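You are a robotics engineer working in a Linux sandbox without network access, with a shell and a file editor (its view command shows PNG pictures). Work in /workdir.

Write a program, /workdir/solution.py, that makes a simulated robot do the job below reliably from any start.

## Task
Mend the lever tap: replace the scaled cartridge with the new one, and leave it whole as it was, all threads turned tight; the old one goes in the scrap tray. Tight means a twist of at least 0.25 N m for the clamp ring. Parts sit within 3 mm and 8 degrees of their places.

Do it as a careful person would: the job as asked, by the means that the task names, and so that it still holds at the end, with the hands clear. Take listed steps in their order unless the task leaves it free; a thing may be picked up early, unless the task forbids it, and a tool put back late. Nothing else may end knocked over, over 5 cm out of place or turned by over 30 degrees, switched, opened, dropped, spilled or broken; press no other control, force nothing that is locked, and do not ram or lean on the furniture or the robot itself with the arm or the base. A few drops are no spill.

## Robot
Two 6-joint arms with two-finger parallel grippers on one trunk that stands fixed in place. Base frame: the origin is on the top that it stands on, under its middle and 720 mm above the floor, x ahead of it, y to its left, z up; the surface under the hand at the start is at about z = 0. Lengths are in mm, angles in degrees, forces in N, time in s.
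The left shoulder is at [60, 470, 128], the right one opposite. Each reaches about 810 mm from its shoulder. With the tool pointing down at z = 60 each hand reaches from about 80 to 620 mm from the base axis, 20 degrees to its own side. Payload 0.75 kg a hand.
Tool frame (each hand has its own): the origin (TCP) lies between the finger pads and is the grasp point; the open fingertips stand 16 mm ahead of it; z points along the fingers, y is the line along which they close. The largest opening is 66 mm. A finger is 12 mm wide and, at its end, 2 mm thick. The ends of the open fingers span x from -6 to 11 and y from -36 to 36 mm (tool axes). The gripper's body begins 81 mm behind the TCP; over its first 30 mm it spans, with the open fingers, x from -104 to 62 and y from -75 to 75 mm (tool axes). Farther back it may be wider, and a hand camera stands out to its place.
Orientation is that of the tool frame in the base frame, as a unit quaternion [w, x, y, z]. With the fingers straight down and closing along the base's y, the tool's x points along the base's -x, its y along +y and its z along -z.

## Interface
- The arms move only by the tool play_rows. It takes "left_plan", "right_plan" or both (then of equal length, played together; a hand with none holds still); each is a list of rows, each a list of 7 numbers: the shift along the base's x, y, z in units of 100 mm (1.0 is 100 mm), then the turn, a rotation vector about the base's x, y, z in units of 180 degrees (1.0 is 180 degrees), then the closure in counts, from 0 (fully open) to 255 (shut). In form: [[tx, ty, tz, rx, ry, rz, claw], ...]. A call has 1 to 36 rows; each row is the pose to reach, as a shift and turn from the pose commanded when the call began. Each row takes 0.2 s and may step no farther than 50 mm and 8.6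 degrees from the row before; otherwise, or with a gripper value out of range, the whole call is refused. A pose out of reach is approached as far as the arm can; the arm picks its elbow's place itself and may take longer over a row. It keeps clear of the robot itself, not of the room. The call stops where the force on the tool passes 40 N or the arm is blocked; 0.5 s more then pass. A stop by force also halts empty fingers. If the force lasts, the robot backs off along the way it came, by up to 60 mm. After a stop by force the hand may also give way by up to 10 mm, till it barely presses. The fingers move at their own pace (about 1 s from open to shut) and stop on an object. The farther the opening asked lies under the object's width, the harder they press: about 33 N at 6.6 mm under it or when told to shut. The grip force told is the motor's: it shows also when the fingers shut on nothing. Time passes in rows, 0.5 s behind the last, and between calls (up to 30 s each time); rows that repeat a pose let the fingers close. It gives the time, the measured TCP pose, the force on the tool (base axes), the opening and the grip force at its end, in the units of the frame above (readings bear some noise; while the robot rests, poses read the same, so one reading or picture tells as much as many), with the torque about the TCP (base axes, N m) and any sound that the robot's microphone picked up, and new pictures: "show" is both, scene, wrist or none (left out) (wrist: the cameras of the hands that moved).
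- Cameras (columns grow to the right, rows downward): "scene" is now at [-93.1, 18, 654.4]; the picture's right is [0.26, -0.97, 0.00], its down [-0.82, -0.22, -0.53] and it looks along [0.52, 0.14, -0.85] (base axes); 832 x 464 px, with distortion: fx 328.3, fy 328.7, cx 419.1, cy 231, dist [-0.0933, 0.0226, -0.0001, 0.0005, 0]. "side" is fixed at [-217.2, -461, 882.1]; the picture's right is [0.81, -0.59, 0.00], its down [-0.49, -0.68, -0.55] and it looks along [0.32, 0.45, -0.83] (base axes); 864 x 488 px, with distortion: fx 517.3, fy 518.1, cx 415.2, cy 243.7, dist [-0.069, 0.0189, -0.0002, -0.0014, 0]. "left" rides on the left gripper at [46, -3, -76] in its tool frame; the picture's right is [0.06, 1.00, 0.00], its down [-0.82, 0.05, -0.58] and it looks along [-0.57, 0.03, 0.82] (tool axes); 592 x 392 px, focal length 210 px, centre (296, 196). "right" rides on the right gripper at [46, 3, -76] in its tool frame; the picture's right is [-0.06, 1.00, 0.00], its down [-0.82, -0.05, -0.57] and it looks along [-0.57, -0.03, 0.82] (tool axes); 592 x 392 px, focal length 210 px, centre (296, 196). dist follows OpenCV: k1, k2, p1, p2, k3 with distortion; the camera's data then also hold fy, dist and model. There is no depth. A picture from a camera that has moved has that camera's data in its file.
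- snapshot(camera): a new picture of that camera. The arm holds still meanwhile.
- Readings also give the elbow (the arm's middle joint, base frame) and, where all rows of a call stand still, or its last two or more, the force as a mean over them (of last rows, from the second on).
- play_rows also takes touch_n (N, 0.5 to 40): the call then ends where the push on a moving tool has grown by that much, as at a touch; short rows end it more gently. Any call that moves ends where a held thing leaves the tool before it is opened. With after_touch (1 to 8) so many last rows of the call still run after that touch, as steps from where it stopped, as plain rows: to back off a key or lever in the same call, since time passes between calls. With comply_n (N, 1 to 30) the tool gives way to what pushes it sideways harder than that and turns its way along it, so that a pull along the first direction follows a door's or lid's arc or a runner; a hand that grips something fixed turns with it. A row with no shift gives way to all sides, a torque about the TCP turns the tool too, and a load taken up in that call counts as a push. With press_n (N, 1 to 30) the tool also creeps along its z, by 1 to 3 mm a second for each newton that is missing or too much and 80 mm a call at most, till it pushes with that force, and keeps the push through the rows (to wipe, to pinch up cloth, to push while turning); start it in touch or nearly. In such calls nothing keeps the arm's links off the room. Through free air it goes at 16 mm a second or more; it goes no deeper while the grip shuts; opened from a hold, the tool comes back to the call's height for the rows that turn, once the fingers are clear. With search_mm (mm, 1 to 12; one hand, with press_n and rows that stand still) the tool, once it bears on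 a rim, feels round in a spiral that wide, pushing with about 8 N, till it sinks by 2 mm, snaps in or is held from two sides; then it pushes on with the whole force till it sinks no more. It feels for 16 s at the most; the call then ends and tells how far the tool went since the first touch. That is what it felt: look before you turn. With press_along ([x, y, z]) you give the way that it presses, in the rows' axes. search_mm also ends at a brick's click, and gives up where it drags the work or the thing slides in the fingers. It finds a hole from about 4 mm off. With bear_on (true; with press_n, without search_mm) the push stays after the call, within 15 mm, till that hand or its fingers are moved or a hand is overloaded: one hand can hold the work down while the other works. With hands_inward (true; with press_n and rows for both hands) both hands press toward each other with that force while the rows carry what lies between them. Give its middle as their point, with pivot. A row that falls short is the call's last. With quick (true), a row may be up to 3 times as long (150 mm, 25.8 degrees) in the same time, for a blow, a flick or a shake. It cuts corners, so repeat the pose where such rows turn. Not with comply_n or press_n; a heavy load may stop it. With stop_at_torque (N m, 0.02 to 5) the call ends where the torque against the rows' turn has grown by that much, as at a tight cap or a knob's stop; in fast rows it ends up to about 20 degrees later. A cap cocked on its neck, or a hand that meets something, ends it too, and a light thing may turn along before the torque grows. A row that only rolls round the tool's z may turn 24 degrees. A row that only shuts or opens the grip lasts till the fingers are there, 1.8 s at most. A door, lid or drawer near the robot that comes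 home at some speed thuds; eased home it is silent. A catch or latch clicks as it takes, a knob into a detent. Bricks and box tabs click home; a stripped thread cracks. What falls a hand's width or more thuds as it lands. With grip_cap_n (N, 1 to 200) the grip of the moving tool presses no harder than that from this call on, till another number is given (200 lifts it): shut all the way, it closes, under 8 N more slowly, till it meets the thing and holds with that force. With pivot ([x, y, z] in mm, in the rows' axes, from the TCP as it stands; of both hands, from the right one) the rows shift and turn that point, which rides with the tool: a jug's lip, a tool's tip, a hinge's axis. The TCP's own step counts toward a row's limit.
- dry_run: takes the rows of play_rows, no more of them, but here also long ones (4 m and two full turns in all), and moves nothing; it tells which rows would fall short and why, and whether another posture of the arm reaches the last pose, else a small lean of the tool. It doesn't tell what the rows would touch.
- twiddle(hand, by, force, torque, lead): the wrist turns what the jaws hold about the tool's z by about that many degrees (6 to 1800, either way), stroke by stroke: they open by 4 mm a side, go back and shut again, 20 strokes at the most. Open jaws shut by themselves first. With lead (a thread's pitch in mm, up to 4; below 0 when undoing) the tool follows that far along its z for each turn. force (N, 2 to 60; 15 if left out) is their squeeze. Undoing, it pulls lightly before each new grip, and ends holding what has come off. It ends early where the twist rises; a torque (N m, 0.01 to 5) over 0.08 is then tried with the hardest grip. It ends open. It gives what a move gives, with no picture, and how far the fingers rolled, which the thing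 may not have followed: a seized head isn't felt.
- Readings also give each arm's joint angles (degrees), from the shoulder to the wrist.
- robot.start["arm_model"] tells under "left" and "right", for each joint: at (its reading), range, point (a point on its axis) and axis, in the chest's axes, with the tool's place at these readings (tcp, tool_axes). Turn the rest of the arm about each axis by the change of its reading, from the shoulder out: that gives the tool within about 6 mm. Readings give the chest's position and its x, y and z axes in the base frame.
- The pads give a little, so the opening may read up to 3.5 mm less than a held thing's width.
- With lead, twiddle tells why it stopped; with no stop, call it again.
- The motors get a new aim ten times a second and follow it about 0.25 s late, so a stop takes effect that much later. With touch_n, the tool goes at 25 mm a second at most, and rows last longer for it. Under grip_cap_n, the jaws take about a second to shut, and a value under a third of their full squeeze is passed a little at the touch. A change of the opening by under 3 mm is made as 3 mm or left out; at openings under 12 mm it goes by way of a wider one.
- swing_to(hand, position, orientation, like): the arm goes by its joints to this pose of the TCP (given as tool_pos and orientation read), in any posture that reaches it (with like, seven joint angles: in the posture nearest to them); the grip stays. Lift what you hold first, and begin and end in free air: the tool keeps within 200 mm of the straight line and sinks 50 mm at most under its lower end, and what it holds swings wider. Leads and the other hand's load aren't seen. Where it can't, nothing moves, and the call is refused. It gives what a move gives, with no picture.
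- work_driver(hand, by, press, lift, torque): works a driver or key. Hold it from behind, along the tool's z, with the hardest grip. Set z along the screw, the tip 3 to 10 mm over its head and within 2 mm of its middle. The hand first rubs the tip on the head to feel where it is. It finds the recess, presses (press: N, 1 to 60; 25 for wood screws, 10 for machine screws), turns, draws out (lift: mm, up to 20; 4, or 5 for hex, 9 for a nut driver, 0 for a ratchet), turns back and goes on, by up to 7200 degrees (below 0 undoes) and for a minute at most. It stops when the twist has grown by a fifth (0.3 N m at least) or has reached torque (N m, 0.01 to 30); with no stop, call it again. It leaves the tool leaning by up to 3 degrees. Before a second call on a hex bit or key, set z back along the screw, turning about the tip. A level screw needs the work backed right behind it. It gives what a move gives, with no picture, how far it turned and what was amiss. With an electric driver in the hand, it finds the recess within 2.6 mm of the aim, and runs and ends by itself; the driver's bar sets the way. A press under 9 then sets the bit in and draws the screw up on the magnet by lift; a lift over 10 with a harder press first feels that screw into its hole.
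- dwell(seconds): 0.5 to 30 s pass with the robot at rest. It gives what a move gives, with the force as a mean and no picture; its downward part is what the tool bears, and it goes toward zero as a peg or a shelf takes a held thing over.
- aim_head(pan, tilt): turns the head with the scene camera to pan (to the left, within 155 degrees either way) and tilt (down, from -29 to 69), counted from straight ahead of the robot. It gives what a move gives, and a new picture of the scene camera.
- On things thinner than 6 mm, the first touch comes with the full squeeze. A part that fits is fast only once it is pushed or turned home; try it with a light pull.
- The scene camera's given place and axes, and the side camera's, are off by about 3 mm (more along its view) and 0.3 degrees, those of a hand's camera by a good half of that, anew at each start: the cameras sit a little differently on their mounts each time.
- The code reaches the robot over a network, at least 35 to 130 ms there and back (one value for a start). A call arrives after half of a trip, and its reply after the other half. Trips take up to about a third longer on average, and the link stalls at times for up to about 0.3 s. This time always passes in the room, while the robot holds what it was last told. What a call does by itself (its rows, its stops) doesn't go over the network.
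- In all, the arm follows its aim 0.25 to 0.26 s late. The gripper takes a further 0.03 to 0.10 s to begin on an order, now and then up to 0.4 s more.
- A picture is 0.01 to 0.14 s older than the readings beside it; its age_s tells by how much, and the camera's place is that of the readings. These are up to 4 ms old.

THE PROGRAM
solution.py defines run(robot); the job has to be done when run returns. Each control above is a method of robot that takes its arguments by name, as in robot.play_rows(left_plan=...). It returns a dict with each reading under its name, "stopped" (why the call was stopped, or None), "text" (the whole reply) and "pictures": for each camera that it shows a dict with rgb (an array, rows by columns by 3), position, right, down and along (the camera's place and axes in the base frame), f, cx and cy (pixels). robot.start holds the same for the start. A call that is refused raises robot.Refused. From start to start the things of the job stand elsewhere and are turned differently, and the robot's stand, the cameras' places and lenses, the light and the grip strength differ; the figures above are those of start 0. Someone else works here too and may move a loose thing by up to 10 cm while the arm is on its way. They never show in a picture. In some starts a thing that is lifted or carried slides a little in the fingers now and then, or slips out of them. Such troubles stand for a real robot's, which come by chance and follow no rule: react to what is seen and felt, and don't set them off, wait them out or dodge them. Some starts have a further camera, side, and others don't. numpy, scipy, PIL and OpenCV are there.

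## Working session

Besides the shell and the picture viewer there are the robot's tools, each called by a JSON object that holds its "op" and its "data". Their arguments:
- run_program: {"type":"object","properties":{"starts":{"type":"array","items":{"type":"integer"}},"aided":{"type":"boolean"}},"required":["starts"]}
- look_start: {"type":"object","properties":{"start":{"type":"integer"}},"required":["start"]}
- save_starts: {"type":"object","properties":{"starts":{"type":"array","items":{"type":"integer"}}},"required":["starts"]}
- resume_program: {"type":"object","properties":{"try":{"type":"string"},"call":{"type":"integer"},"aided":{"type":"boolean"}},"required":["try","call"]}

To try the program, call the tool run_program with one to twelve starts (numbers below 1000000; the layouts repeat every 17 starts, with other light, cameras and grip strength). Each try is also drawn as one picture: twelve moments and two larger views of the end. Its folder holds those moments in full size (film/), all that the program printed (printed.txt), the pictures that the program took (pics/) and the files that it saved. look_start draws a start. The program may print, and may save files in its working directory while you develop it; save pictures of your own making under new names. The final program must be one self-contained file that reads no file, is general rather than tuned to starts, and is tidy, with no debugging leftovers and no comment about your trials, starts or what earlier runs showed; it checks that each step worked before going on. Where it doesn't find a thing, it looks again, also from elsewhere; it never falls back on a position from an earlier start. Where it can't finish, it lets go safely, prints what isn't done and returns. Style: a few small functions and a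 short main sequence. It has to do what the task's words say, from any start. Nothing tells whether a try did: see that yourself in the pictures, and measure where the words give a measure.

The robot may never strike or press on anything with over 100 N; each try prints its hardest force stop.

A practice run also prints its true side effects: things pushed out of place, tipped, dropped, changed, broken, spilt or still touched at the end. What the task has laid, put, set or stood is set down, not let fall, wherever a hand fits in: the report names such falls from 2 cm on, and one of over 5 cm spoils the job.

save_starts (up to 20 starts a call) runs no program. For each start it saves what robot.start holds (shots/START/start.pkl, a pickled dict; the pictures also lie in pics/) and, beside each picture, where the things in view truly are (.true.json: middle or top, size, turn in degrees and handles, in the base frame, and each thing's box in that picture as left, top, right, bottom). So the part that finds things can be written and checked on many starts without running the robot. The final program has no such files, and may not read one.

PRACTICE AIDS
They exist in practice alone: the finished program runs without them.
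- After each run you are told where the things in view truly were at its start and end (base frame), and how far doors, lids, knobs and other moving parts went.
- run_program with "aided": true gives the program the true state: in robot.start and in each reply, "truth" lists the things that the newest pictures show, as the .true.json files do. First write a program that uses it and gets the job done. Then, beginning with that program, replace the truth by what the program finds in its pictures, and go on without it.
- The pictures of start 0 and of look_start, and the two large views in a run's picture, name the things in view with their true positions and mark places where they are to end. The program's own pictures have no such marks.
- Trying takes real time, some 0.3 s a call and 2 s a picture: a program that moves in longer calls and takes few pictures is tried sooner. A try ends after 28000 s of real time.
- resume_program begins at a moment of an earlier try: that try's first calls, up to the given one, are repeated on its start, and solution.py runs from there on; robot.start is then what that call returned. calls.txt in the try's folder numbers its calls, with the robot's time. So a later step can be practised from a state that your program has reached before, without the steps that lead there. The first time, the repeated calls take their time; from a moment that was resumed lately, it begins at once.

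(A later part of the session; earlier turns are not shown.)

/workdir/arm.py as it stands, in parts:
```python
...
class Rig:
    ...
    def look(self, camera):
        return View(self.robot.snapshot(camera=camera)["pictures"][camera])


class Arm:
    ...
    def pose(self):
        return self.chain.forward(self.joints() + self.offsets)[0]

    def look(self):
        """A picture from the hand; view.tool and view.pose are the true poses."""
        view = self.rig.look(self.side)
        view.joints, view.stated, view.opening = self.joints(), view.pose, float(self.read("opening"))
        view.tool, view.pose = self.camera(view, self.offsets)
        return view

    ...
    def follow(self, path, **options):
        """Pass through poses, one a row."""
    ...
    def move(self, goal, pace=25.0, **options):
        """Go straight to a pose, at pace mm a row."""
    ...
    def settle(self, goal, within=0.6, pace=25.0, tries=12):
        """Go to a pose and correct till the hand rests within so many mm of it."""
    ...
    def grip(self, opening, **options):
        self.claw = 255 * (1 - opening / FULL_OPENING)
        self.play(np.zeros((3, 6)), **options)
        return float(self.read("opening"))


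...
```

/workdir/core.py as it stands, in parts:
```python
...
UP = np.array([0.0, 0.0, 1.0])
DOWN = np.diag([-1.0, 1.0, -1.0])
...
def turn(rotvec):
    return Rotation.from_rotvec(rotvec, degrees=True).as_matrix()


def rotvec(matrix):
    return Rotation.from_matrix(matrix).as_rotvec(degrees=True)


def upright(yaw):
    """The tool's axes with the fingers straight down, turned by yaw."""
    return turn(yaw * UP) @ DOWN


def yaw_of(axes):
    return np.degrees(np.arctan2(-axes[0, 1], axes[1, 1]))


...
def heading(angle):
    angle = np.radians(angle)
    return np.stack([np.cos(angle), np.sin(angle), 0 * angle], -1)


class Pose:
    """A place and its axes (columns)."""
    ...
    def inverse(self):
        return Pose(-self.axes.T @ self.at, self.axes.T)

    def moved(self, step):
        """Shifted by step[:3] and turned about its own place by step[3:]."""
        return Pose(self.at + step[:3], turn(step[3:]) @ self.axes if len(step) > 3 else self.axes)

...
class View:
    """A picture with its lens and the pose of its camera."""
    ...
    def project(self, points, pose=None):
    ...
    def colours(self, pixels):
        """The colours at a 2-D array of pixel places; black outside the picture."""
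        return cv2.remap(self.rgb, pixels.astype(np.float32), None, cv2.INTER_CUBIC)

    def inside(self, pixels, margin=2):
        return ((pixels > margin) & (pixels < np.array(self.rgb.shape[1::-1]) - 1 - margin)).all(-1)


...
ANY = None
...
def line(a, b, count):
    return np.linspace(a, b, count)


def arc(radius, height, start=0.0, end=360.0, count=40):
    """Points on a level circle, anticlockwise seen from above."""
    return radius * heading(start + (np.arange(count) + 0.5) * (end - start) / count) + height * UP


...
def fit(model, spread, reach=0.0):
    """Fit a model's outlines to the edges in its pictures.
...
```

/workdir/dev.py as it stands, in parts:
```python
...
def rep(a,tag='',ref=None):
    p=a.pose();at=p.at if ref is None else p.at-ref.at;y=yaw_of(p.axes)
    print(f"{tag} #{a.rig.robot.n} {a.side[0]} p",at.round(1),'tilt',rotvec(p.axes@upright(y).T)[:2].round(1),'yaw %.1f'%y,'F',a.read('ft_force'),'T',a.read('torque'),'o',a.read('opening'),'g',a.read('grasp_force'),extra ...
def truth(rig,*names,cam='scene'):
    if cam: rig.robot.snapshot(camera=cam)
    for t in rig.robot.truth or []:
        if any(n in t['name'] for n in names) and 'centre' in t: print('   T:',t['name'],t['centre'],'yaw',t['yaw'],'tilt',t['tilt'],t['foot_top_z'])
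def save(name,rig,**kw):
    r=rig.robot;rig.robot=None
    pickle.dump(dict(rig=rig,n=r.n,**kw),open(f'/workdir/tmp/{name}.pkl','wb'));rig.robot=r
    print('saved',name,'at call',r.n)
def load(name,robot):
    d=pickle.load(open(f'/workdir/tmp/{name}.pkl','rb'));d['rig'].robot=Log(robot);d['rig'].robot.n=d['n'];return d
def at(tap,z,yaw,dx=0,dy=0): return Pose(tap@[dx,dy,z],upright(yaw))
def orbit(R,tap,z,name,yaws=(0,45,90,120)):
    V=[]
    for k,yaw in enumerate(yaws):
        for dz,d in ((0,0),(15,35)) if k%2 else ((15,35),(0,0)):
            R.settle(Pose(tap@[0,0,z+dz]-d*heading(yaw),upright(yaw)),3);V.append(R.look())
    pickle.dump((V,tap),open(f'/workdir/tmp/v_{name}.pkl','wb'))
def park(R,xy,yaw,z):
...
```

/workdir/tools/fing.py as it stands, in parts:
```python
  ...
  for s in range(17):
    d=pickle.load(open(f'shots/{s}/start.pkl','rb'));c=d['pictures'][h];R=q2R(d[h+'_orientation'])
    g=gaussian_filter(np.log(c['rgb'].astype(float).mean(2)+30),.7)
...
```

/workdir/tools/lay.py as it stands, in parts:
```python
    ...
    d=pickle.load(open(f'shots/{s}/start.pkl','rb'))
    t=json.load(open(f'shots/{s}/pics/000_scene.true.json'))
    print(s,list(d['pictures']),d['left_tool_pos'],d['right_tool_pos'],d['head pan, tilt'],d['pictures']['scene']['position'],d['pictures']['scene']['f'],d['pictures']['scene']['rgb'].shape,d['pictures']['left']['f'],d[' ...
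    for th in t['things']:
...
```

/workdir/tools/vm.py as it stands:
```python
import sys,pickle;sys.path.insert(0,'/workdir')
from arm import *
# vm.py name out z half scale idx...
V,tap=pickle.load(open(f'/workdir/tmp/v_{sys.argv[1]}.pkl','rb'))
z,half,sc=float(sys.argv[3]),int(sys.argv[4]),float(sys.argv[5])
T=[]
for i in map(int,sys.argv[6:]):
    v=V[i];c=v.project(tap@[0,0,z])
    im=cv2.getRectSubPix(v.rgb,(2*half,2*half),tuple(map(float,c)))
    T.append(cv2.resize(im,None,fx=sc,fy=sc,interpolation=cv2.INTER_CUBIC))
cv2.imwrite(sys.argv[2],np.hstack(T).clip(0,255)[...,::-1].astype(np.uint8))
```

```bash
cd /workdir; cut -c1-330 runs/017*/printed.txt | head -12
```

```text
== 0 0
over #261 r p [  0.5  -8.6 165.9] tilt [-0.2  0. ] yaw 89.9 F [0.  1.  0.6] T [ 0.    0.07 -0.02] o 20.7 g 32.7 
   T: new cartridge [173.0, -20.0, 148.0] yaw -104.0 tilt 0 [111.0, 185.0]
in #263 r p [  0.5  -9.2 146.5] tilt [-0.1 -0. ] yaw 90.1 F [-1.1 -6.3 -2.5] T [0.2  0.01 0.07] o 20.7 g 33.1 stopped in row 13 (right hand): touch
search #264 r p [  0.5 -10.5 121.5] tilt [ 3.  -0.4] yaw 90.9 F [-2.4  3.3  5. ] T [ 0.45 -0.11  0.01] o 20.6 g 32.4 the right tool went since the first touch: [0.1, -2.5, 0.1]
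   T: new cartridge [173.0, -21.0, 105.0] yaw -103.0 tilt 2 [67.0, 142.0]
== 1.5 0
over #276 r p [  0.7  -8.6 166.5] tilt [-0.2 -0.1] yaw 90.2 F [ 2.   3.1 -1.1] T [ 0.08  0.04 -0.09] o 0.0 g 24.2 
   T: new cartridge [173.0, -20.0, 104.0] yaw -111.0 tilt 0 [67.0, 141.0]
in #278 r p [  0.7  -8.6 156.1] tilt [ 0.1 -0.1] yaw 90.2 F [-0.2 -2.9 -0.3] T [0.08 0.01 0.06] o 0.0 g 24.0 stopped in row 9 (right hand): touch
search #279 r p [ -1.2 -20.8 118.8] tilt [ 0.7 -0.2] yaw 90.1 F [0.9 3.3 2.3] T [-0.15  0.12  0.01] o 0.0 g 24.0 the right tool went since the first touch: [-2.1, -12.9, -32.7] | stopped in row 3 (right hand): it sank and bears again, or is held from two sides
   T: new cartridge [173.0, -20.0, 104.0] yaw -109.0 tilt 0 [67.0, 141.0]
```

```bash
cd /workdir; python3 tools/vm.py ring_t tmp/m1.png 12 50 2.5 0 1 2 3; python3 tools/vm.py ring tmp/m2.png 112 72 1.736 0 1 3 4; python3 -c "
import cv2,numpy as np
a=cv2.imread('tmp/m1.png');b=cv2.imread('tmp/m2.png');w=min(a.shape[1],b.shape[1]);cv2.imwrite('tmp/m.png',np.vstack([a[:,:w],b[:,:w]]))"; cat tools/prof.py
```

```text
import sys;sys.path.insert(0,'/workdir')
from core import *
def profile(views,axis,rs,zs,a0=0,a1=360):
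    out=np.zeros((len(zs),len(rs)));cnt=np.zeros_like(out)
    A=heading(np.linspace(a0,a1,48,endpoint=False));T=np.cross(UP,A)
    for v in views:
        g=cv2.GaussianBlur(v.rgb,(0,0),.6);gx=cv2.Sobel(g,cv2.CV_32F,1,0,ksize=1)/2;gy=cv2.Sobel(g,cv2.CV_32F,0,1,ksize=1)/2
        P=np.array([axis[0],axis[1],0])+rs[None,:,None,None]*A+zs[:,None,None,None]*UP
        uv=v.project(P);t=v.project(P+.1*T)-uv;t/=np.linalg.norm(t,axis=-1,keepdims=True)
        m=uv.reshape(len(zs),-1,2).astype('f4');t=t.reshape(len(zs),-1,2)
        s=np.linalg.norm(-cv2.remap(gx,m,None,cv2.INTER_CUBIC)*t[...,1:]+cv2.remap(gy,m,None,cv2.INTER_CUBIC)*t[...,:1],axis=-1)/14
        ok=v.inside(m)
        out+=(s*s/(1+s*s)*ok).reshape(len(zs),len(rs),-1).sum(2);cnt+=ok.reshape(len(zs),len(rs),-1).sum(2)
    return out/np.maximum(cnt,1)
def show(o,rs,zs,k=3):
    from scipy.ndimage import maximum_filter
    im=cv2.applyColorMap((255*(o-o.min())/(o.max()-o.min())).astype('uint8')[::-1],cv2.COLORMAP_INFERNO)
    im=cv2.resize(im,None,fx=k,fy=k,interpolation=cv2.INTER_NEAREST)
    for z in range(int(np.ceil(zs[0]/10)*10),int(zs[-1])+1,10): cv2.putText(im,f'-{z}',(0,int((zs[-1]-z)/(zs[1]-zs[0])*k)+4),0,.4,(255,255,255),1)
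    for r in range(5,int(rs[-1]),5): cv2.putText(im,f'|{r}',(int((r-rs[0])/(rs[1]-rs[0])*k),10),0,.4,(255,255,255),1)
    pk=np.argwhere((maximum_filter(o,(9,5))==o)&(o>o.min()+.45*(o.max()-o.min())))
    print([(round(float(rs[j]),2),round(float(zs[i]),2),round(float(o[i,j]),2)) for i,j in sorted(pk,key=lambda p:-o[p[0],p[1]])[:12]])
    return im
if __name__=='__main__':
    import pickle
    I=[]
    for run in ('008_start3','008_start6'):
        log=pickle.load(open(f'runs/{run}/log.pkl','rb'));B=pickle.load(open(f'tmp/ba3_{run}.pkl','rb'))
        V=[View(o['pictures']['right']) for n,k,o in log[1:] if 'right' in (o.get('pictures') or {})]
        for v,p,r in zip(V,B['P'],B['R']): v.pose=Pose(p,r)
        rs=np.arange(2,32,.25);zs=np.arange(95,160,.25);I.append(show(profile(V,(173,-20),rs,zs),rs,zs))
    cv2.imwrite('tmp/a.png',np.hstack(I))
```

View /workdir/tmp/m.png

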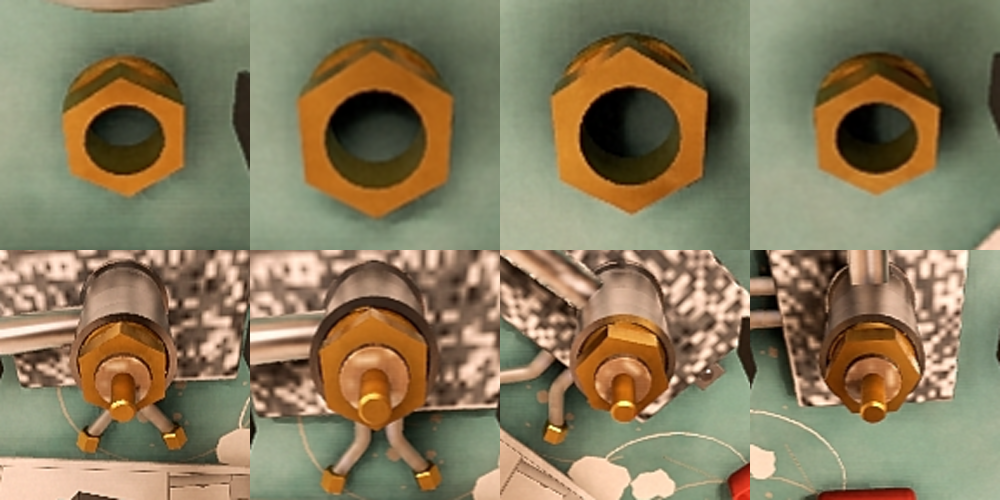

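```bash
cd /workdir; cat > tools/dims.py <<'E'
import sys,pickle;sys.path.insert(0,'/workdir')
from dev import *
def near(v,p,r,z,half=80,n=24):
    d=v.pose.at-p; a=np.degrees(np.arctan2(d[1],d[0])); return arc(r,z,a-half,a+half,n)
def far(v,p,r,z,half=80,n=24):
    d=v.pose.at-p; a=180+np.degrees(np.arctan2(d[1],d[0])); return arc(r,z,a-half,a+half,n)
def run(name,p0,d0,ds,edges,idx=None,scale=4):
    V,_=pickle.load(open(f'/workdir/tmp/v_{name}.pkl','rb'))
    V=[V[i] for i in idx] if idx else V
    n=len(d0);d0=np.array(d0,float);p0=np.array(p0,float)
    def mk(P,D): return [(v,v.project(p+e),c) for v,p in zip(V,P) for e,c in edges(v,p0,D)]
    x,s=fit(lambda x:mk([p0+x]*len(V),d0),[3,3,2],20);p0=p0+x;print(name,p0,s)
    X=np.zeros(n+3*len(V))
    for it in range(3):
        m=lambda x:mk(p0+(x+X)[n:].reshape(-1,3),d0+(x+X)[:n])
        x,s=fit(m,np.r_[ds,[.7]*3*len(V)]);X=X+x
    print('dims',d0+X[:n],s);print(X[n:].reshape(-1,3).round(1).tolist())
    T=[]
    for v,p in list(zip(V,p0+X[n:].reshape(-1,3)))[:4]:
        c=v.project(p+[0,0,edges(v,p0,d0)[0][0][0,2]]);h=62
        im=cv2.resize(cv2.getRectSubPix(v.rgb,(2*h,2*h),tuple(map(float,c))),None,fx=2,fy=2,interpolation=cv2.INTER_CUBIC).clip(0,255)[...,::-1].astype('uint8').copy()
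        for e,_ in edges(v,p0,d0+X[:n]):
            for q in (v.project(p+e)-c+h)*2-.5: cv2.circle(im,(int(round(q[0])),int(round(q[1]))),0,(255,0,255),-1)
        T.append(im)
    return np.hstack(T)
def hexa(af,z,yaw):
    c=af/np.sqrt(3)*heading(yaw+60*np.arange(7))+z*UP
    return [line(a+.1*(b-a),a+.9*(b-a),8) for a,b in zip(c,c[1:])]
if __name__=='__main__':
  I=[run('new',[34,-178,0],[11.5,51.5,17.5,29,4.5,74],[.3,1,.02,1,.3,.05],lambda v,p,D:[(far(v,p,D[0],D[1],180),ANY),(near(v,p,D[0],D[3],60,12),ANY),(near(v,p,D[2],D[3],110),ANY),(near(v,p,D[2],0),OFF_BLUE),(far(v,p,D[4],D[5],70,12),OFF_BRASS)]),
  run('ring_t',[244,-200,0],[36,19.3,12,19,-1],[.02,.1,.3,.3,2],lambda v,p,D:[(e,ANY) for e in hexa(D[0],D[1],D[4])]+[(arc(D[2],D[1]),ANY),(near(v,p,D[3],0,60),ANY)]),
  run('empty',[172,-16.4,0],[24.25,19.5,18,96,67],[.02,.3,.3,1,1],lambda v,p,D:[(arc(D[0],103),ANY),(arc(D[1],103),ANY),(far(v,p,D[2],D[3],60),ANY),(far(v,p,D[2],D[4],40),ANY)]),
  run('dome',[172,-17,103],[24.25,13.3,20.6,19,12,5,38],[.02,1,.5,.05,.3,.3,.05],lambda v,p,D:[(arc(D[2],D[3]),ANY),(near(v,p,D[0],D[1]),ANY),(arc(D[4],D[3]),ANY),(far(v,p,D[5],D[6]-1,70,12),OFF_BRASS)],[0,1,3,4,5,7])]
  cv2.imwrite('tmp/m.png',np.vstack(I))
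E
python3 tools/dims.py
```

```text
new [  33.19 -178.82   -0.21] 0.7786458333333334
dims [12.1  51.15 17.51 27.93  4.06 73.96] 0.9609375
[[-0.8, -0.9, -0.6], [-0.2, -0.1, 1.3], [0.1, -0.3, 0.9], [0.3, -0.8, -0.3], [1.1, 0.7, -0.4], [0.6, 0.7, 0.0], [-0.2, 0.7, -0.3], [0.6, 2.0, -0.2]]
ring_t [ 245.12 -199.95    1.4 ] 0.9486607142857143
dims [36.   19.26 12.28 19.91 -2.12] 1.0
[[-0.0, -0.4, 0.0], [0.2, 0.0, 0.1], [0.1, 0.2, 0.2], [-0.5, -0.1, -0.3]]
empty [172.58 -15.79   0.8 ] 0.83984375
dims [24.26 19.9  18.45 96.1  66.04] 0.95703125
[[-0.8, -0.5, -0.0], [-0.4, -0.0, 0.6], [0.5, -0.4, 0.4], [0.9, -0.4, 0.8]]
dome [172.16 -16.55 102.86] 0.8290229885057471
dims [24.27 13.45 20.81 19.05 12.48  4.68 37.97] 0.9396551724137931
[[-0.8, -0.5, 0.5], [-0.4, -0.2, 0.8], [-0.0, -0.6, 0.5], [0.9, -0.2, 1.0], [0.3, -0.0, 0.5], [1.1, 0.4, 0.9]]
```

View /workdir/tmp/m.png

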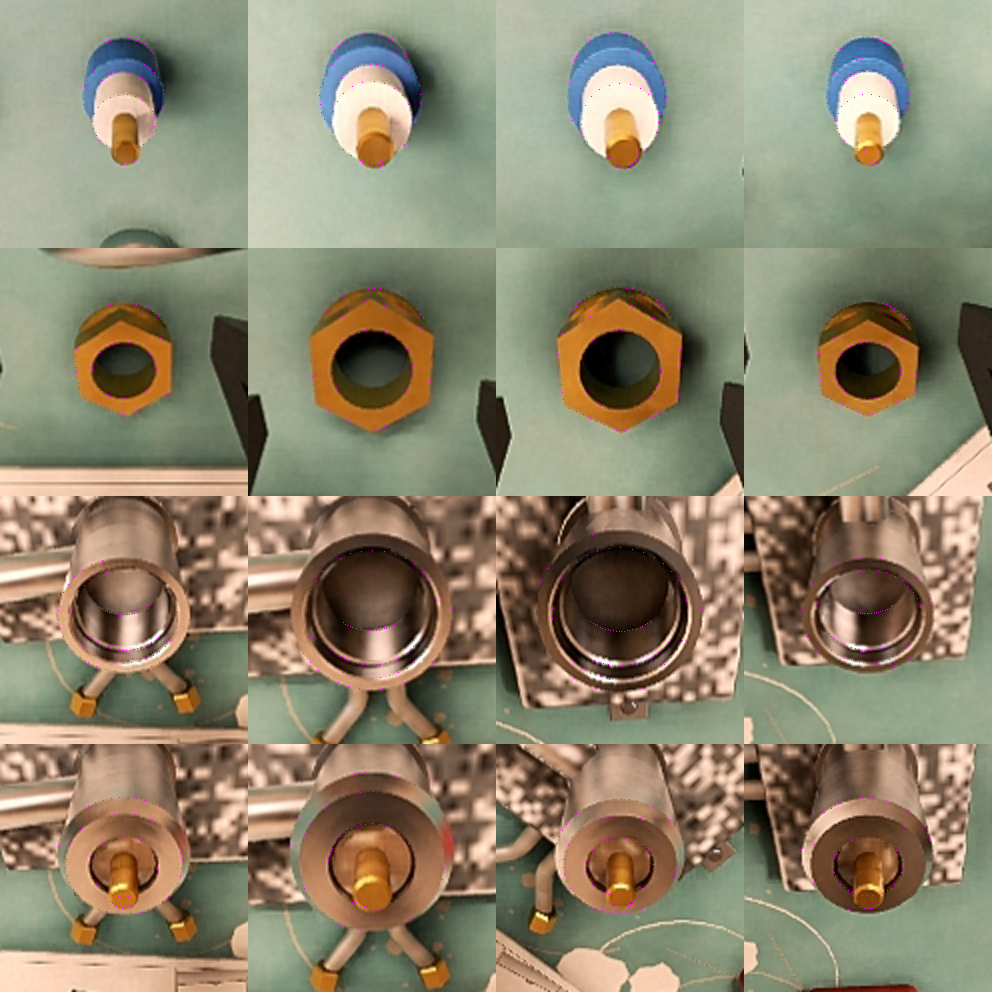

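```bash
cd /workdir; python3 - <<'E'
import sys,pickle;sys.path.insert(0,'/workdir')
from dev import *
V,tap=pickle.load(open('tmp/v_handle_t.pkl','rb'))
T=[]
for i in (0,1,5):
    v=V[i];c=v.project(np.array([-50,-262,25.]))
    T.append(cv2.resize(cv2.getRectSubPix(v.rgb,(170,260),tuple(map(float,c))),None,fx=1.5,fy=1.5,interpolation=cv2.INTER_CUBIC)[...,::-1])
import glob
f=sorted(glob.glob('runs/014_start6/pics/*right.png'));print(f)
im=cv2.imread(f[5]);T.append(cv2.resize(im[0:390,170:420],None,fx=1,fy=1).astype('f4'))
cv2.imwrite('tmp/m.png',np.hstack(T).clip(0,255).astype('uint8'))
E
```

```text
['runs/014_start6/pics/000_right.png', 'runs/014_start6/pics/004_right.png', 'runs/014_start6/pics/006_right.png', 'runs/014_start6/pics/008_right.png', 'runs/014_start6/pics/011_right.png', 'runs/014_start6/pics/024_right.png', 'runs/014_start6/pics/030_right.png', 'runs/014_start6/pics/050_right.png']
```

View /workdir/tmp/m.png

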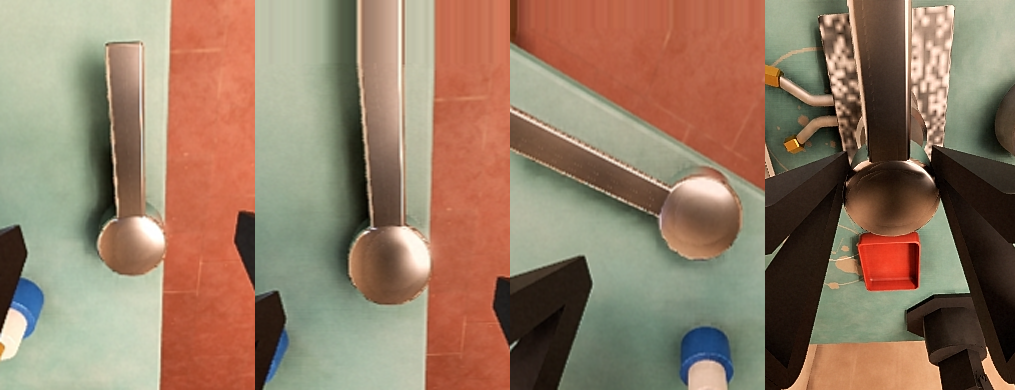

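```bash
cd /workdir; cat > tools/dims2.py <<'E'
import sys;sys.path.insert(0,'/workdir/tools')
from dims import *
def ed(v,p,D):
    return [(arc(D[0],D[1],-55,235),ANY),(near(v,p,21,0,75),ANY),
      (line([D[2],-90,D[3]],[D[2],-25,D[4]],16),ANY),(line([-D[2],-25,D[4]],[-D[2],-90,D[3]],16),ANY),(line([-6,-D[5],D[3]],[6,-D[5],D[3]],6),ANY)]
I=[run('handle_t',[-50,-233,0],[19.4,23,8,31,22,95],[.5,1.5,1,.5,2,.5],ed)]
cv2.imwrite('tmp/m.png',np.vstack(I))
E
python3 tools/dims2.py; python3 - <<'E'
import sys,pickle,json;sys.path.insert(0,'/workdir')
from dev import *
# ortho views of all layouts
T=[]
for s in range(17):
    d=pickle.load(open(f'shots/{s}/start.pkl','rb'));v=View(d['pictures']['scene'])
    X,Y=np.meshgrid(np.arange(450,-150,-3.),np.arange(400,-500,-3.),indexing='ij')
    T.append(v.colours(v.project(np.dstack([X,Y,0*X])))[...,::-1])
    cv2.putText(T[-1],str(s),(2,14),0,.5,(255,0,255),2)
T+=[0*T[0]]*3
cv2.imwrite('tmp/a.png',np.vstack([np.hstack(T[k:k+5]) for k in range(0,20,5)]).clip(0,255).astype('uint8'))
E
```

```text
handle_t [ -51.51 -230.14   -0.34] 0.803921568627451
dims [19.37 24.92  7.48 28.13 24.08 95.06] 0.8758169934640523
[[0.3, -0.0, -0.4], [0.0, 0.0, -1.0], [0.1, 0.0, -1.1], [0.8, -1.1, -0.4], [0.5, -0.9, -1.0], [-0.1, -1.0, 0.6]]Traceback (most recent call last):
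  File "<stdin>", line 9, in <module>
cv2.error: OpenCV(4.12.0) :-1: error: (-5:Bad argument) in function 'putText'
> Overload resolution failed:
>  - Layout of the output array img is incompatible with cv::Mat
>  - Expected Ptr<cv::UMat> for argument 'img'
```

View /workdir/tmp/m.png

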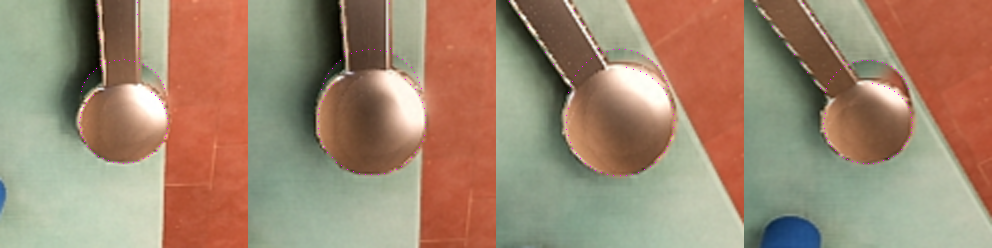

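View /workdir/tmp/a.png

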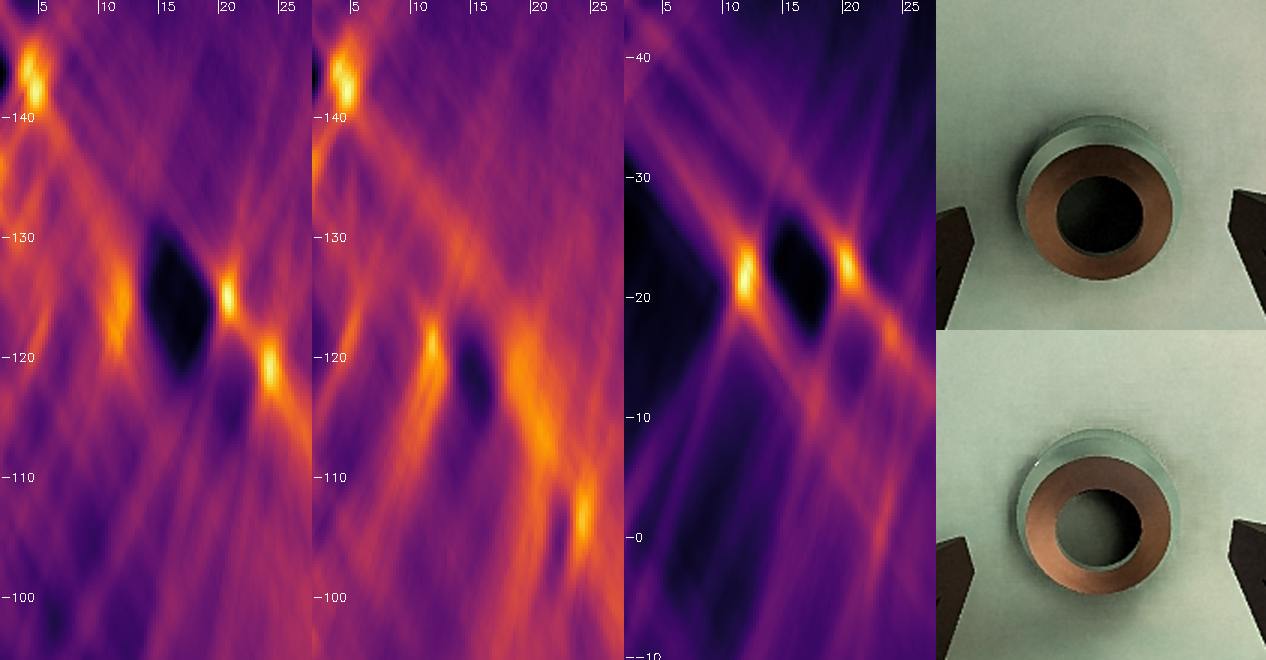

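```bash
cd /workdir; python3 - <<'E'
import sys,pickle,json;sys.path.insert(0,'/workdir')
from dev import *
T=[]
for s in range(17):
    d=pickle.load(open(f'shots/{s}/start.pkl','rb'));v=View(d['pictures']['scene'])
    X,Y=np.meshgrid(np.arange(450,-150,-3.6),np.arange(400,-500,-3.6),indexing='ij')
    T.append(v.colours(v.project(np.dstack([X,Y,0*X])))[...,::-1].clip(0,255).astype('uint8').copy())
    cv2.putText(T[-1],str(s),(2,14),0,.5,(255,0,255),2)
    t={q['name']:q for q in json.load(open(f'shots/{s}/pics/000_scene.true.json'))['things']}
    t.update({q['name']:q for q in json.load(open(f'shots/{s}/pics/000_side.true.json'))['things']})
    print(s,[ (t[k]['centre'][:2] if k in t else None) for k in ('dome cover','new cartridge','lever tap leaflet')],t['lever tap leaflet']['yaw'],d['head pan, tilt'])
T+=[0*T[0]]
cv2.imwrite('tmp/a.png',np.vstack([np.hstack(T[k:k+6]) for k in range(0,18,6)]))
E
```

```text
0 [[123.0, -20.0], [101.0, -281.0], [383.0, 50.0]] -79.0 [15.0, 57.7]
1 [[123.0, -20.0], [25.0, -99.0], [408.0, -171.0]] -110.0 [7.8, 59.5]
2 [[123.0, 30.0], [13.0, -119.0], [379.0, 25.0]] -88.0 [2.9, 68.8]
3 [[173.0, -20.0], [256.0, -117.0], [483.0, 18.0]] -96.0 [6.3, 63.0]
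4 [[173.0, -20.0], [102.0, -348.0], [419.0, -133.0]] -86.0 [4.8, 61.4]
5 [[173.0, -70.0], [35.0, -240.0], [427.0, -179.0]] -108.0 [19.8, 68.8]
6 [[173.0, -20.0], [34.0, -182.0], [417.0, -98.0]] -96.0 [2.1, 68.5]
7 [[173.0, -20.0], [158.0, -242.0], [464.0, -152.0]] -88.0 [4.8, 65.2]
8 [[123.0, 30.0], [71.0, -221.0], [405.0, 55.0]] -92.0 [14.2, 70.6]
9 [[123.0, 30.0], [38.0, -253.0], [414.0, 100.0]] -107.0 [20.3, 68.8]
10 [[173.0, -70.0], [141.0, -245.0], [432.0, -174.0]] -102.0 [-22.9, 68.8]
11 [[123.0, -20.0], [220.0, -221.0], [425.0, -29.0]] -77.0 [2.0, 64.3]
12 [[173.0, 30.0], [62.0, -56.0], [443.0, -62.0]] -107.0 [14.7, 61.4]
13 [[123.0, 30.0], [47.0, -322.0], [417.0, -19.0]] -84.0 [-1.2, 65.2]
14 [[173.0, -20.0], [110.0, -265.0], [479.0, 18.0]] -75.0 [-7.1, 57.0]
15 [[173.0, -20.0], [212.0, -251.0], [454.0, -74.0]] -74.0 [-10.7, 65.9]
16 [[123.0, -70.0], [152.0, -268.0], [390.0, -139.0]] -102.0 [12.5, 68.8]
```

View /workdir/tmp/a.png

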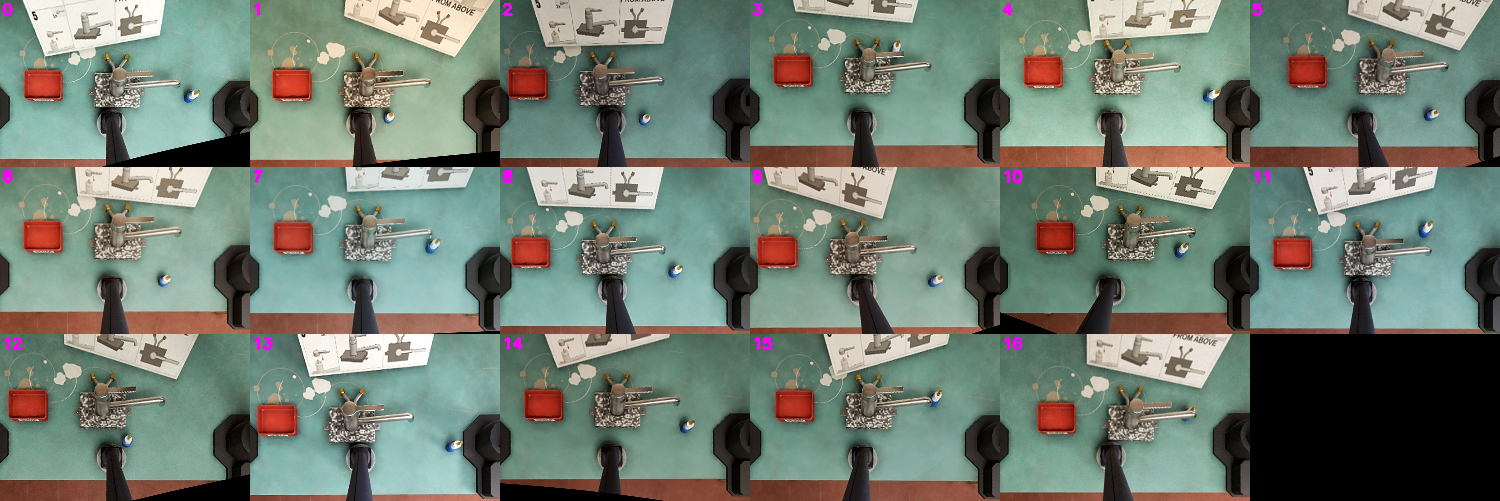

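```bash
cd /workdir; python3 - <<'E'
import sys,pickle,json;sys.path.insert(0,'/workdir')
from dev import *
def grid(im,x0,y0,k,sx,sy):
    im=im[...,::-1].clip(0,255).astype('uint8').copy()
    for i in range(0,im.shape[1],int(50*k)): cv2.line(im,(i,0),(i,im.shape[0]),(255,0,255),1);cv2.putText(im,str(int(x0+sx*i/k)),(i+2,12),0,.4,(255,255,0),1)
    for j in range(0,im.shape[0],int(50*k)): cv2.line(im,(0,j),(im.shape[1],j),(255,0,255),1);cv2.putText(im,str(int(y0+sy*j/k)),(2,j+12),0,.4,(255,255,0),1)
    return im
k=2
d=pickle.load(open('shots/16/start.pkl','rb'));v=View(d['pictures']['side'])
Z,Y=np.meshgrid(np.arange(200,-0,-1/k),np.arange(50,-250,-1/k),indexing='ij')
a=grid(v.colours(v.project(np.dstack([123+0*Y,Y-70,Z]))),50,200,k,-1,-1)
log=pickle.load(open('runs/008_start6/log.pkl','rb'));B=pickle.load(open('tmp/ba3_008_start6.pkl','rb'))
V=[View(o['pictures']['right']) for n,kk,o in log[1:] if 'right' in (o.get('pictures') or {})]
for w,p,r in zip(V,B['P'],B['R']): w.pose=Pose(p,r)
best=sorted(V,key=lambda w:-abs(w.pose.at[0]-173)/w.pose.at[2]*w.inside(w.project(np.array([173,-210,60.]))))[0];print(best.pose.at)
b=grid(best.colours(best.project(np.dstack([173+0*Y,Y-20,Z]))),50,200,k,-1,-1)
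d=pickle.load(open('shots/0/start.pkl','rb'));v=View(d['pictures']['scene'])
Z,Y=np.meshgrid(np.arange(450,250,-1/k),np.arange(150,-150,-1/k),indexing='ij')
c=grid(v.colours(v.project(np.dstack([275+0*Y,Y-222,Z]))),150,146,k,-1,-1)
v=View(d['pictures']['side'])
Z,X=np.meshgrid(np.arange(450,250,-1/k),np.arange(-150,150,1/k),indexing='ij')
e=grid(v.colours(v.project(np.dstack([283+X,0*X+61,Z]))),-150,146,k,1,-1)
cv2.imwrite('tmp/a.png',np.vstack([np.hstack([a,b]),np.hstack([c,e])]))
E
```

```text
[112.18  -0.41 278.17]
```

View /workdir/tmp/a.png

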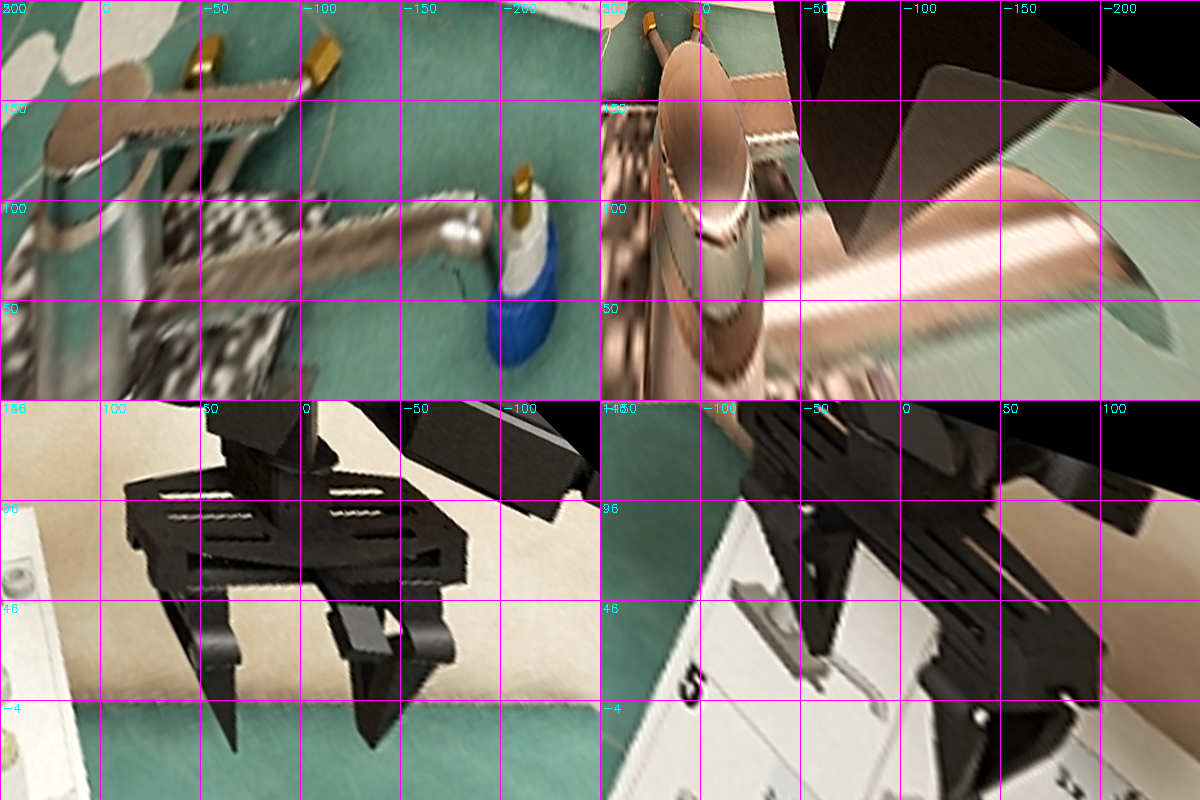

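```bash
cd /workdir; cat > parts.py <<'E'
from arm import *

RIM = 103.0


def facing(eye, radius, height, half, count=24):
    """The part of a level circle that is nearest to the eye, or with half below 0 farthest."""
    middle = np.degrees(np.arctan2(eye[1], eye[0])) + (180 if half < 0 else 0)
    return arc(radius, height, middle - abs(half), middle + abs(half), count)


def cartridge_edges(eye):
    return [(facing(eye, 12, 51.2, 150, 30), ANY), (facing(eye, 12, 28.3, 60, 10), ANY),
            (facing(eye, 17.5, 28.3, 80), ANY), (facing(eye, 17.5, 0, 70), ANY),
            (facing(eye, 4.3, 73.8, -70, 10), ANY)]


def ring_edges(eye):
    corners = arc(20.78, 19.3, -30, 390, 7)
    flats = [(line(0.9 * a + 0.1 * b, 0.1 * a + 0.9 * b, 8), ANY) for a, b in zip(corners, corners[1:])]
    return flats + [(arc(12.3, 19.3), ANY), (facing(eye, 19.7, 0, 60, 16), ANY)]


def dome_edges(eye):
    return [(arc(20.8, 19), ANY), (arc(12.5, 19, count=30), ANY), (facing(eye, 24.25, 13.4, 70, 16), ANY),
            (facing(eye, 24.25, 0, 60, 16), ANY)]


def handle_edges(eye):
    return [(arc(19.4, 24.5, -60, 240), ANY), (facing(eye, 21, 0, 70, 16), ANY),
            (line([7.6, -90, 29], [7.6, -25, 24], 16), ANY), (line([-7.6, -25, 24], [-7.6, -90, 29], 16), ANY)]


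def rim_edges(eye):
    return [(arc(24.25, RIM), ANY), (arc(19.9, RIM), ANY)]


class Part:
    """A part of the tap. Its frame lies at its foot, and is the tap's when it is fitted."""

    def __init__(self, name, edges, height, seat, tips, width, period=0, ahead=4.0):
        self.name, self.edges, self.height = name, edges, height
        self.seat = seat        # height of its foot in the tap
        self.tips = tips        # height of the fingertips above its foot when it is held
        self.width = width      # the opening when it is held
        self.period = period    # the turn after which it looks the same; 0 if it is round
        self.ahead = ahead      # where its axis lies between the pads, along the tool's x
        self.pose = None

    def grasp(self, place, yaw):
        return Pose(place.at + (self.tips + 16) * UP + self.ahead * heading(yaw), upright(yaw))


def locate(view, edges, guess, spread, reach):
    """The pose near guess that lays these edges on those of the picture, and the share that fit."""
    outline = edges(guess.inverse() @ view.pose.at)
    placed = lambda x: guess @ Pose(x[:3], turn(x[3:]))
    x, share = fit(lambda x: [(view, view.project(placed(x) @ edge), cue) for edge, cue in outline], spread, reach)
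    return placed(x), share
E
cat >> dev.py <<'E'
from parts import *
def show(view,edges,pose,name,h=110,k=2):
    E=edges(pose.inverse()@view.pose.at);c=view.project(pose@E[0][0].mean(0))
    im=cv2.resize(cv2.getRectSubPix(view.rgb,(2*h,2*h),tuple(map(float,c))),None,fx=k,fy=k,interpolation=cv2.INTER_CUBIC).clip(0,255)[...,::-1].astype('uint8').copy()
    for e,_ in E:
        for q in (view.project(pose@e)-c+h)*k-.5*(k-1): cv2.circle(im,(int(round(q[0])),int(round(q[1]))),1,(255,0,255),-1)
    if name: cv2.imwrite(name+'.png',im)
    return im
E
cat > solution.py <<'E'
import sys
sys.path.insert(0,'/workdir')
from dev import *
RING=Part('ring',ring_edges,19.3,96,9.5,35.4,60,0)
def nudge(R,deltas,**o):
    p=R.pose();return R.follow([p.moved(np.array(d,float)) for d in deltas],**o)
def spiral(R,rad):
    t=np.arange(1,33)/32;d=(rad*np.minimum(1,t*1.15))[:,None]*heading(t*360*4)
    nudge(R,list(d)+[d[-1]/2,0*d[-1]])
def sink(R,tap,target):
    told=R.pose().at[2];rad=1.
    for k in range(14):
        z=R.pose().at[2]
        if z<target+1.2: return True
        new=max(z-6,target-4);nudge(R,[(new-told)*UP*s for s in (.33,.67,1)]);told=new;rep(R,'sink %.1f'%told,tap)
        if R.pose().at[2]>z-1.5 and R.pose().at[2]>target+1.2:
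            spiral(R,rad);rep(R,'spiral %.1f'%rad,tap);rad+=1
            if rad>4: return False
def run(robot):
    d=load('s4',robot);rig,L,R,tap=d['rig'],d['L'],d['R'],d['tap']
    R.move(Pose([244,-200,200],upright(60)));R.settle(at(tap,170,90),1.5);v=R.look()
    seat,s=locate(v,rim_edges,tap,[2,2,1.5,.01,.01,.01],15);print('seat',seat.at,s);show(v,rim_edges,seat,'a')
    neck,s=locate(v,lambda e:cartridge_edges(e)[::4],seat.moved(67*UP),[1,1,.3,.01,.01,.01],0);print('neck',neck.at,s)
    ring=Pose([244,-200,0])
    R.move(at(ring,170,0));R.settle(at(ring,55,0),2);v=R.look()
    ring,s=locate(v,ring_edges,ring,[4,4,2,.01,.01,4],25);print('ring',ring.at,yaw_of(ring.axes),s)
    yaw=yaw_of(ring.axes);R.grip(52);R.settle(RING.grasp(ring,yaw),.8,pace=8);R.grip(0);rep(R,'grip',ring)
    R.move(at(ring,180,yaw),12);R.settle(at(seat,175,90),1.5)
    v=R.look();nom=Pose([0,0,25.5],DOWN)
    p,s=locate(v,ring_edges,v.tool@nom,[1.5,1,2,.5,2,1],15);held=v.tool.inverse()@p;print('held',held.at,rotvec(held.axes@DOWN.T),s);show(v,ring_edges,p,'b')
    tap=seat
    goal=lambda z:Pose(seat@[0,0,z],turn(90*UP))@held.inverse()
    R.settle(goal(122),.4,pace=8);rep(R,'hover',seat);print(goal(122).at-seat.at);truth(rig,'ring','new',cam='right')
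    save('s5',rig,L=L,R=R,tap=tap,held=held)
    sink(R,tap,goal(101).at[2]);truth(rig,'ring','new',cam='right')
    for k in range(3):
        p=R.pose();R.move(Pose(p.at-.5*UP,upright(-30)),stop_at_torque=.5);rep(R,'turn',tap);truth(rig,'ring',cam='right')
        R.grip(52);R.settle(at(tap,126-k*.5,90),1,pace=6);R.grip(0);rep(R,'grip',tap)
E
```

```text
(no output)
```

{"op": "resume_program", "data": {"try": "017_start6", "call": 330, "aided": true}}

```text
start 6: the program ran to its end; ended at 701 s after 60 calls; force stops 0; side effects: tap nut is still touched; picture: runs/018_start6/film.png
truly, at the start (base frame, mm): new cartridge middle [34.0, -182.0, 37.0], turned -104.0 degrees; dome cover middle [173.0, -20.0, 113.0], turned -90.0 degrees; tap handle middle [173.0, -57.0, 139.0], turned -90.0 degrees; tap scrap top [188.0, 240.0, 4.0], turned -90.0 degrees; lever tap leaflet middle [417.0, -98.0, 133.0], turned -96.0 degrees; scrap tray middle [188.0, 240.0, 14.0], turned -90.0 degrees
truly, at the end (base frame, mm): new cartridge middle [173.0, -20.0, 104.0], turned -104.0 degrees; clamp ring middle [173.0, -20.0, 109.0], turned 120.0 degrees; dome cover middle [98.0, -291.0, 10.0], turned -90.0 degrees; tap handle middle [-50.0, -270.0, 16.0], turned -90.0 degrees; scaled cartridge middle [188.0, 231.0, 41.0], turned -89.0 degrees; tap scrap top [188.0, 240.0, 4.0], turned -90.0 degrees; scrap tray middle [188.0, 240.0, 14.0], turned -90.0 degrees; lever tap leaflet middle [417.0, -98.0, 133.0], turned -96.0 degrees
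seat [173.11 -16.27   1.47] 0.95
neck [172.67 -16.31  68.55] 0.975
ring [ 245.19 -200.09    1.48] -1.961953780271893 1.0
grip #342 r p [ 0.3 -0.5 25.5] tilt [-0.2 -0.5] yaw -1.9 F [ 3.9  4.5 -0.1] T [-0.08  0.12  0.06] o 35.4 g 33.1 
held [ 0.15 -0.04 25.35] [ 0.03  0.52 -0.  ] 0.9903846153846154
hover #358 r p [  0.6   0.9 147.1] tilt [ 0.5 -0. ] yaw 90.1 F [ 3.5 13.1  0.8] T [ 0.03  0.01 -0.1 ] o 35.2 g 33.2 
[ -0.02  -0.08 147.35]
   T: new cartridge [173.0, -20.0, 104.0] yaw -104.0 tilt 0 [67.0, 141.0]
   T: clamp ring [173.0, -19.0, 132.0] yaw 121.0 tilt 0 [122.0, 142.0]
saved s5 at call 359
sink 142.6 #360 r p [ -0.6  -0.3 141.9] tilt [0.5 0. ] yaw 90.3 F [-0.3 -1.2  0.1] T [ 0.1  -0.11 -0.1 ] o 35.2 g 33.0 
sink 137.4 #361 r p [ -0.6   0.2 139.3] tilt [0.8 0. ] yaw 90.4 F [1.4 1.6 3.7] T [-0.12  0.   -0.05] o 35.2 g 32.7 
sink 134.8 #362 r p [ -0.5   0.4 135.2] tilt [0.8 0. ] yaw 90.3 F [-0.1 -0.9  2.2] T [-0.02 -0.06 -0.06] o 35.2 g 33.2 
sink 130.7 #363 r p [ -0.7  -0.2 131.4] tilt [0.8 0. ] yaw 90.3 F [ 0.4 -0.7  2.4] T [-0.13  0.03 -0.08] o 35.2 g 33.0 
sink 126.9 #364 r p [ -0.4   0.4 128.3] tilt [0.8 0. ] yaw 90.4 F [0.7 1.2 2.5] T [-0.16  0.   -0.07] o 35.2 g 33.1 
sink 123.8 #365 r p [  0.1   0.2 124.9] tilt [0.6 0. ] yaw 90.2 F [1.6 1.3 5. ] T [-0.02  0.03 -0.01] o 35.2 g 32.9 
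   T: new cartridge [173.0, -20.0, 104.0] yaw -104.0 tilt 0 [67.0, 141.0]
   T: clamp ring [173.0, -20.0, 110.0] yaw 121.0 tilt 0 [100.0, 120.0]
turn #367 r p [ -0.8   3.4 125.2] tilt [-12.4  -2.5] yaw -30.3 F [ -0.7 -13.5  -2.3] T [ 0.67 -0.28  0.12] o 36.4 g 33.6 
   T: clamp ring [173.0, -20.0, 110.0] yaw 0.0 tilt 0 [100.0, 120.0]
grip #373 r p [ -0.   -0.2 126.6] tilt [-0.4 -0.1] yaw 89.8 F [ 0.2 -4.8  2.2] T [0.05 0.22 0.08] o 35.4 g 33.0 
turn #374 r p [ -1.1   3.7 127.4] tilt [-11.7  -2.3] yaw -29.9 F [ -1.3 -13.2  -5.3] T [ 0.58 -0.29  0.18] o 35.9 g 32.8 
   T: clamp ring [173.0, -20.0, 109.0] yaw -119.0 tilt 0 [99.0, 119.0]
grip #380 r p [  0.3   0.8 125.9] tilt [0.  0.1] yaw 90.0 F [ 0.4 -1.1  2.3] T [-0.13  0.13  0.04] o 35.2 g 33.3 
turn #381 r p [ -0.2   3.4 126.6] tilt [-12.2  -2.5] yaw -30.1 F [ -1.  -13.7   0.2] T [ 0.61 -0.23  0.21] o 35.9 g 33.1 
   T: clamp ring [173.0, -20.0, 109.0] yaw 121.0 tilt 0 [99.0, 119.0]
grip #390 r p [  0.1  -1.1 125.5] tilt [-0.2  0. ] yaw 90.0 F [ 2.1 10.1 -1.5] T [-0.23 -0.09  0.09] o 35.4 g 33.0
```

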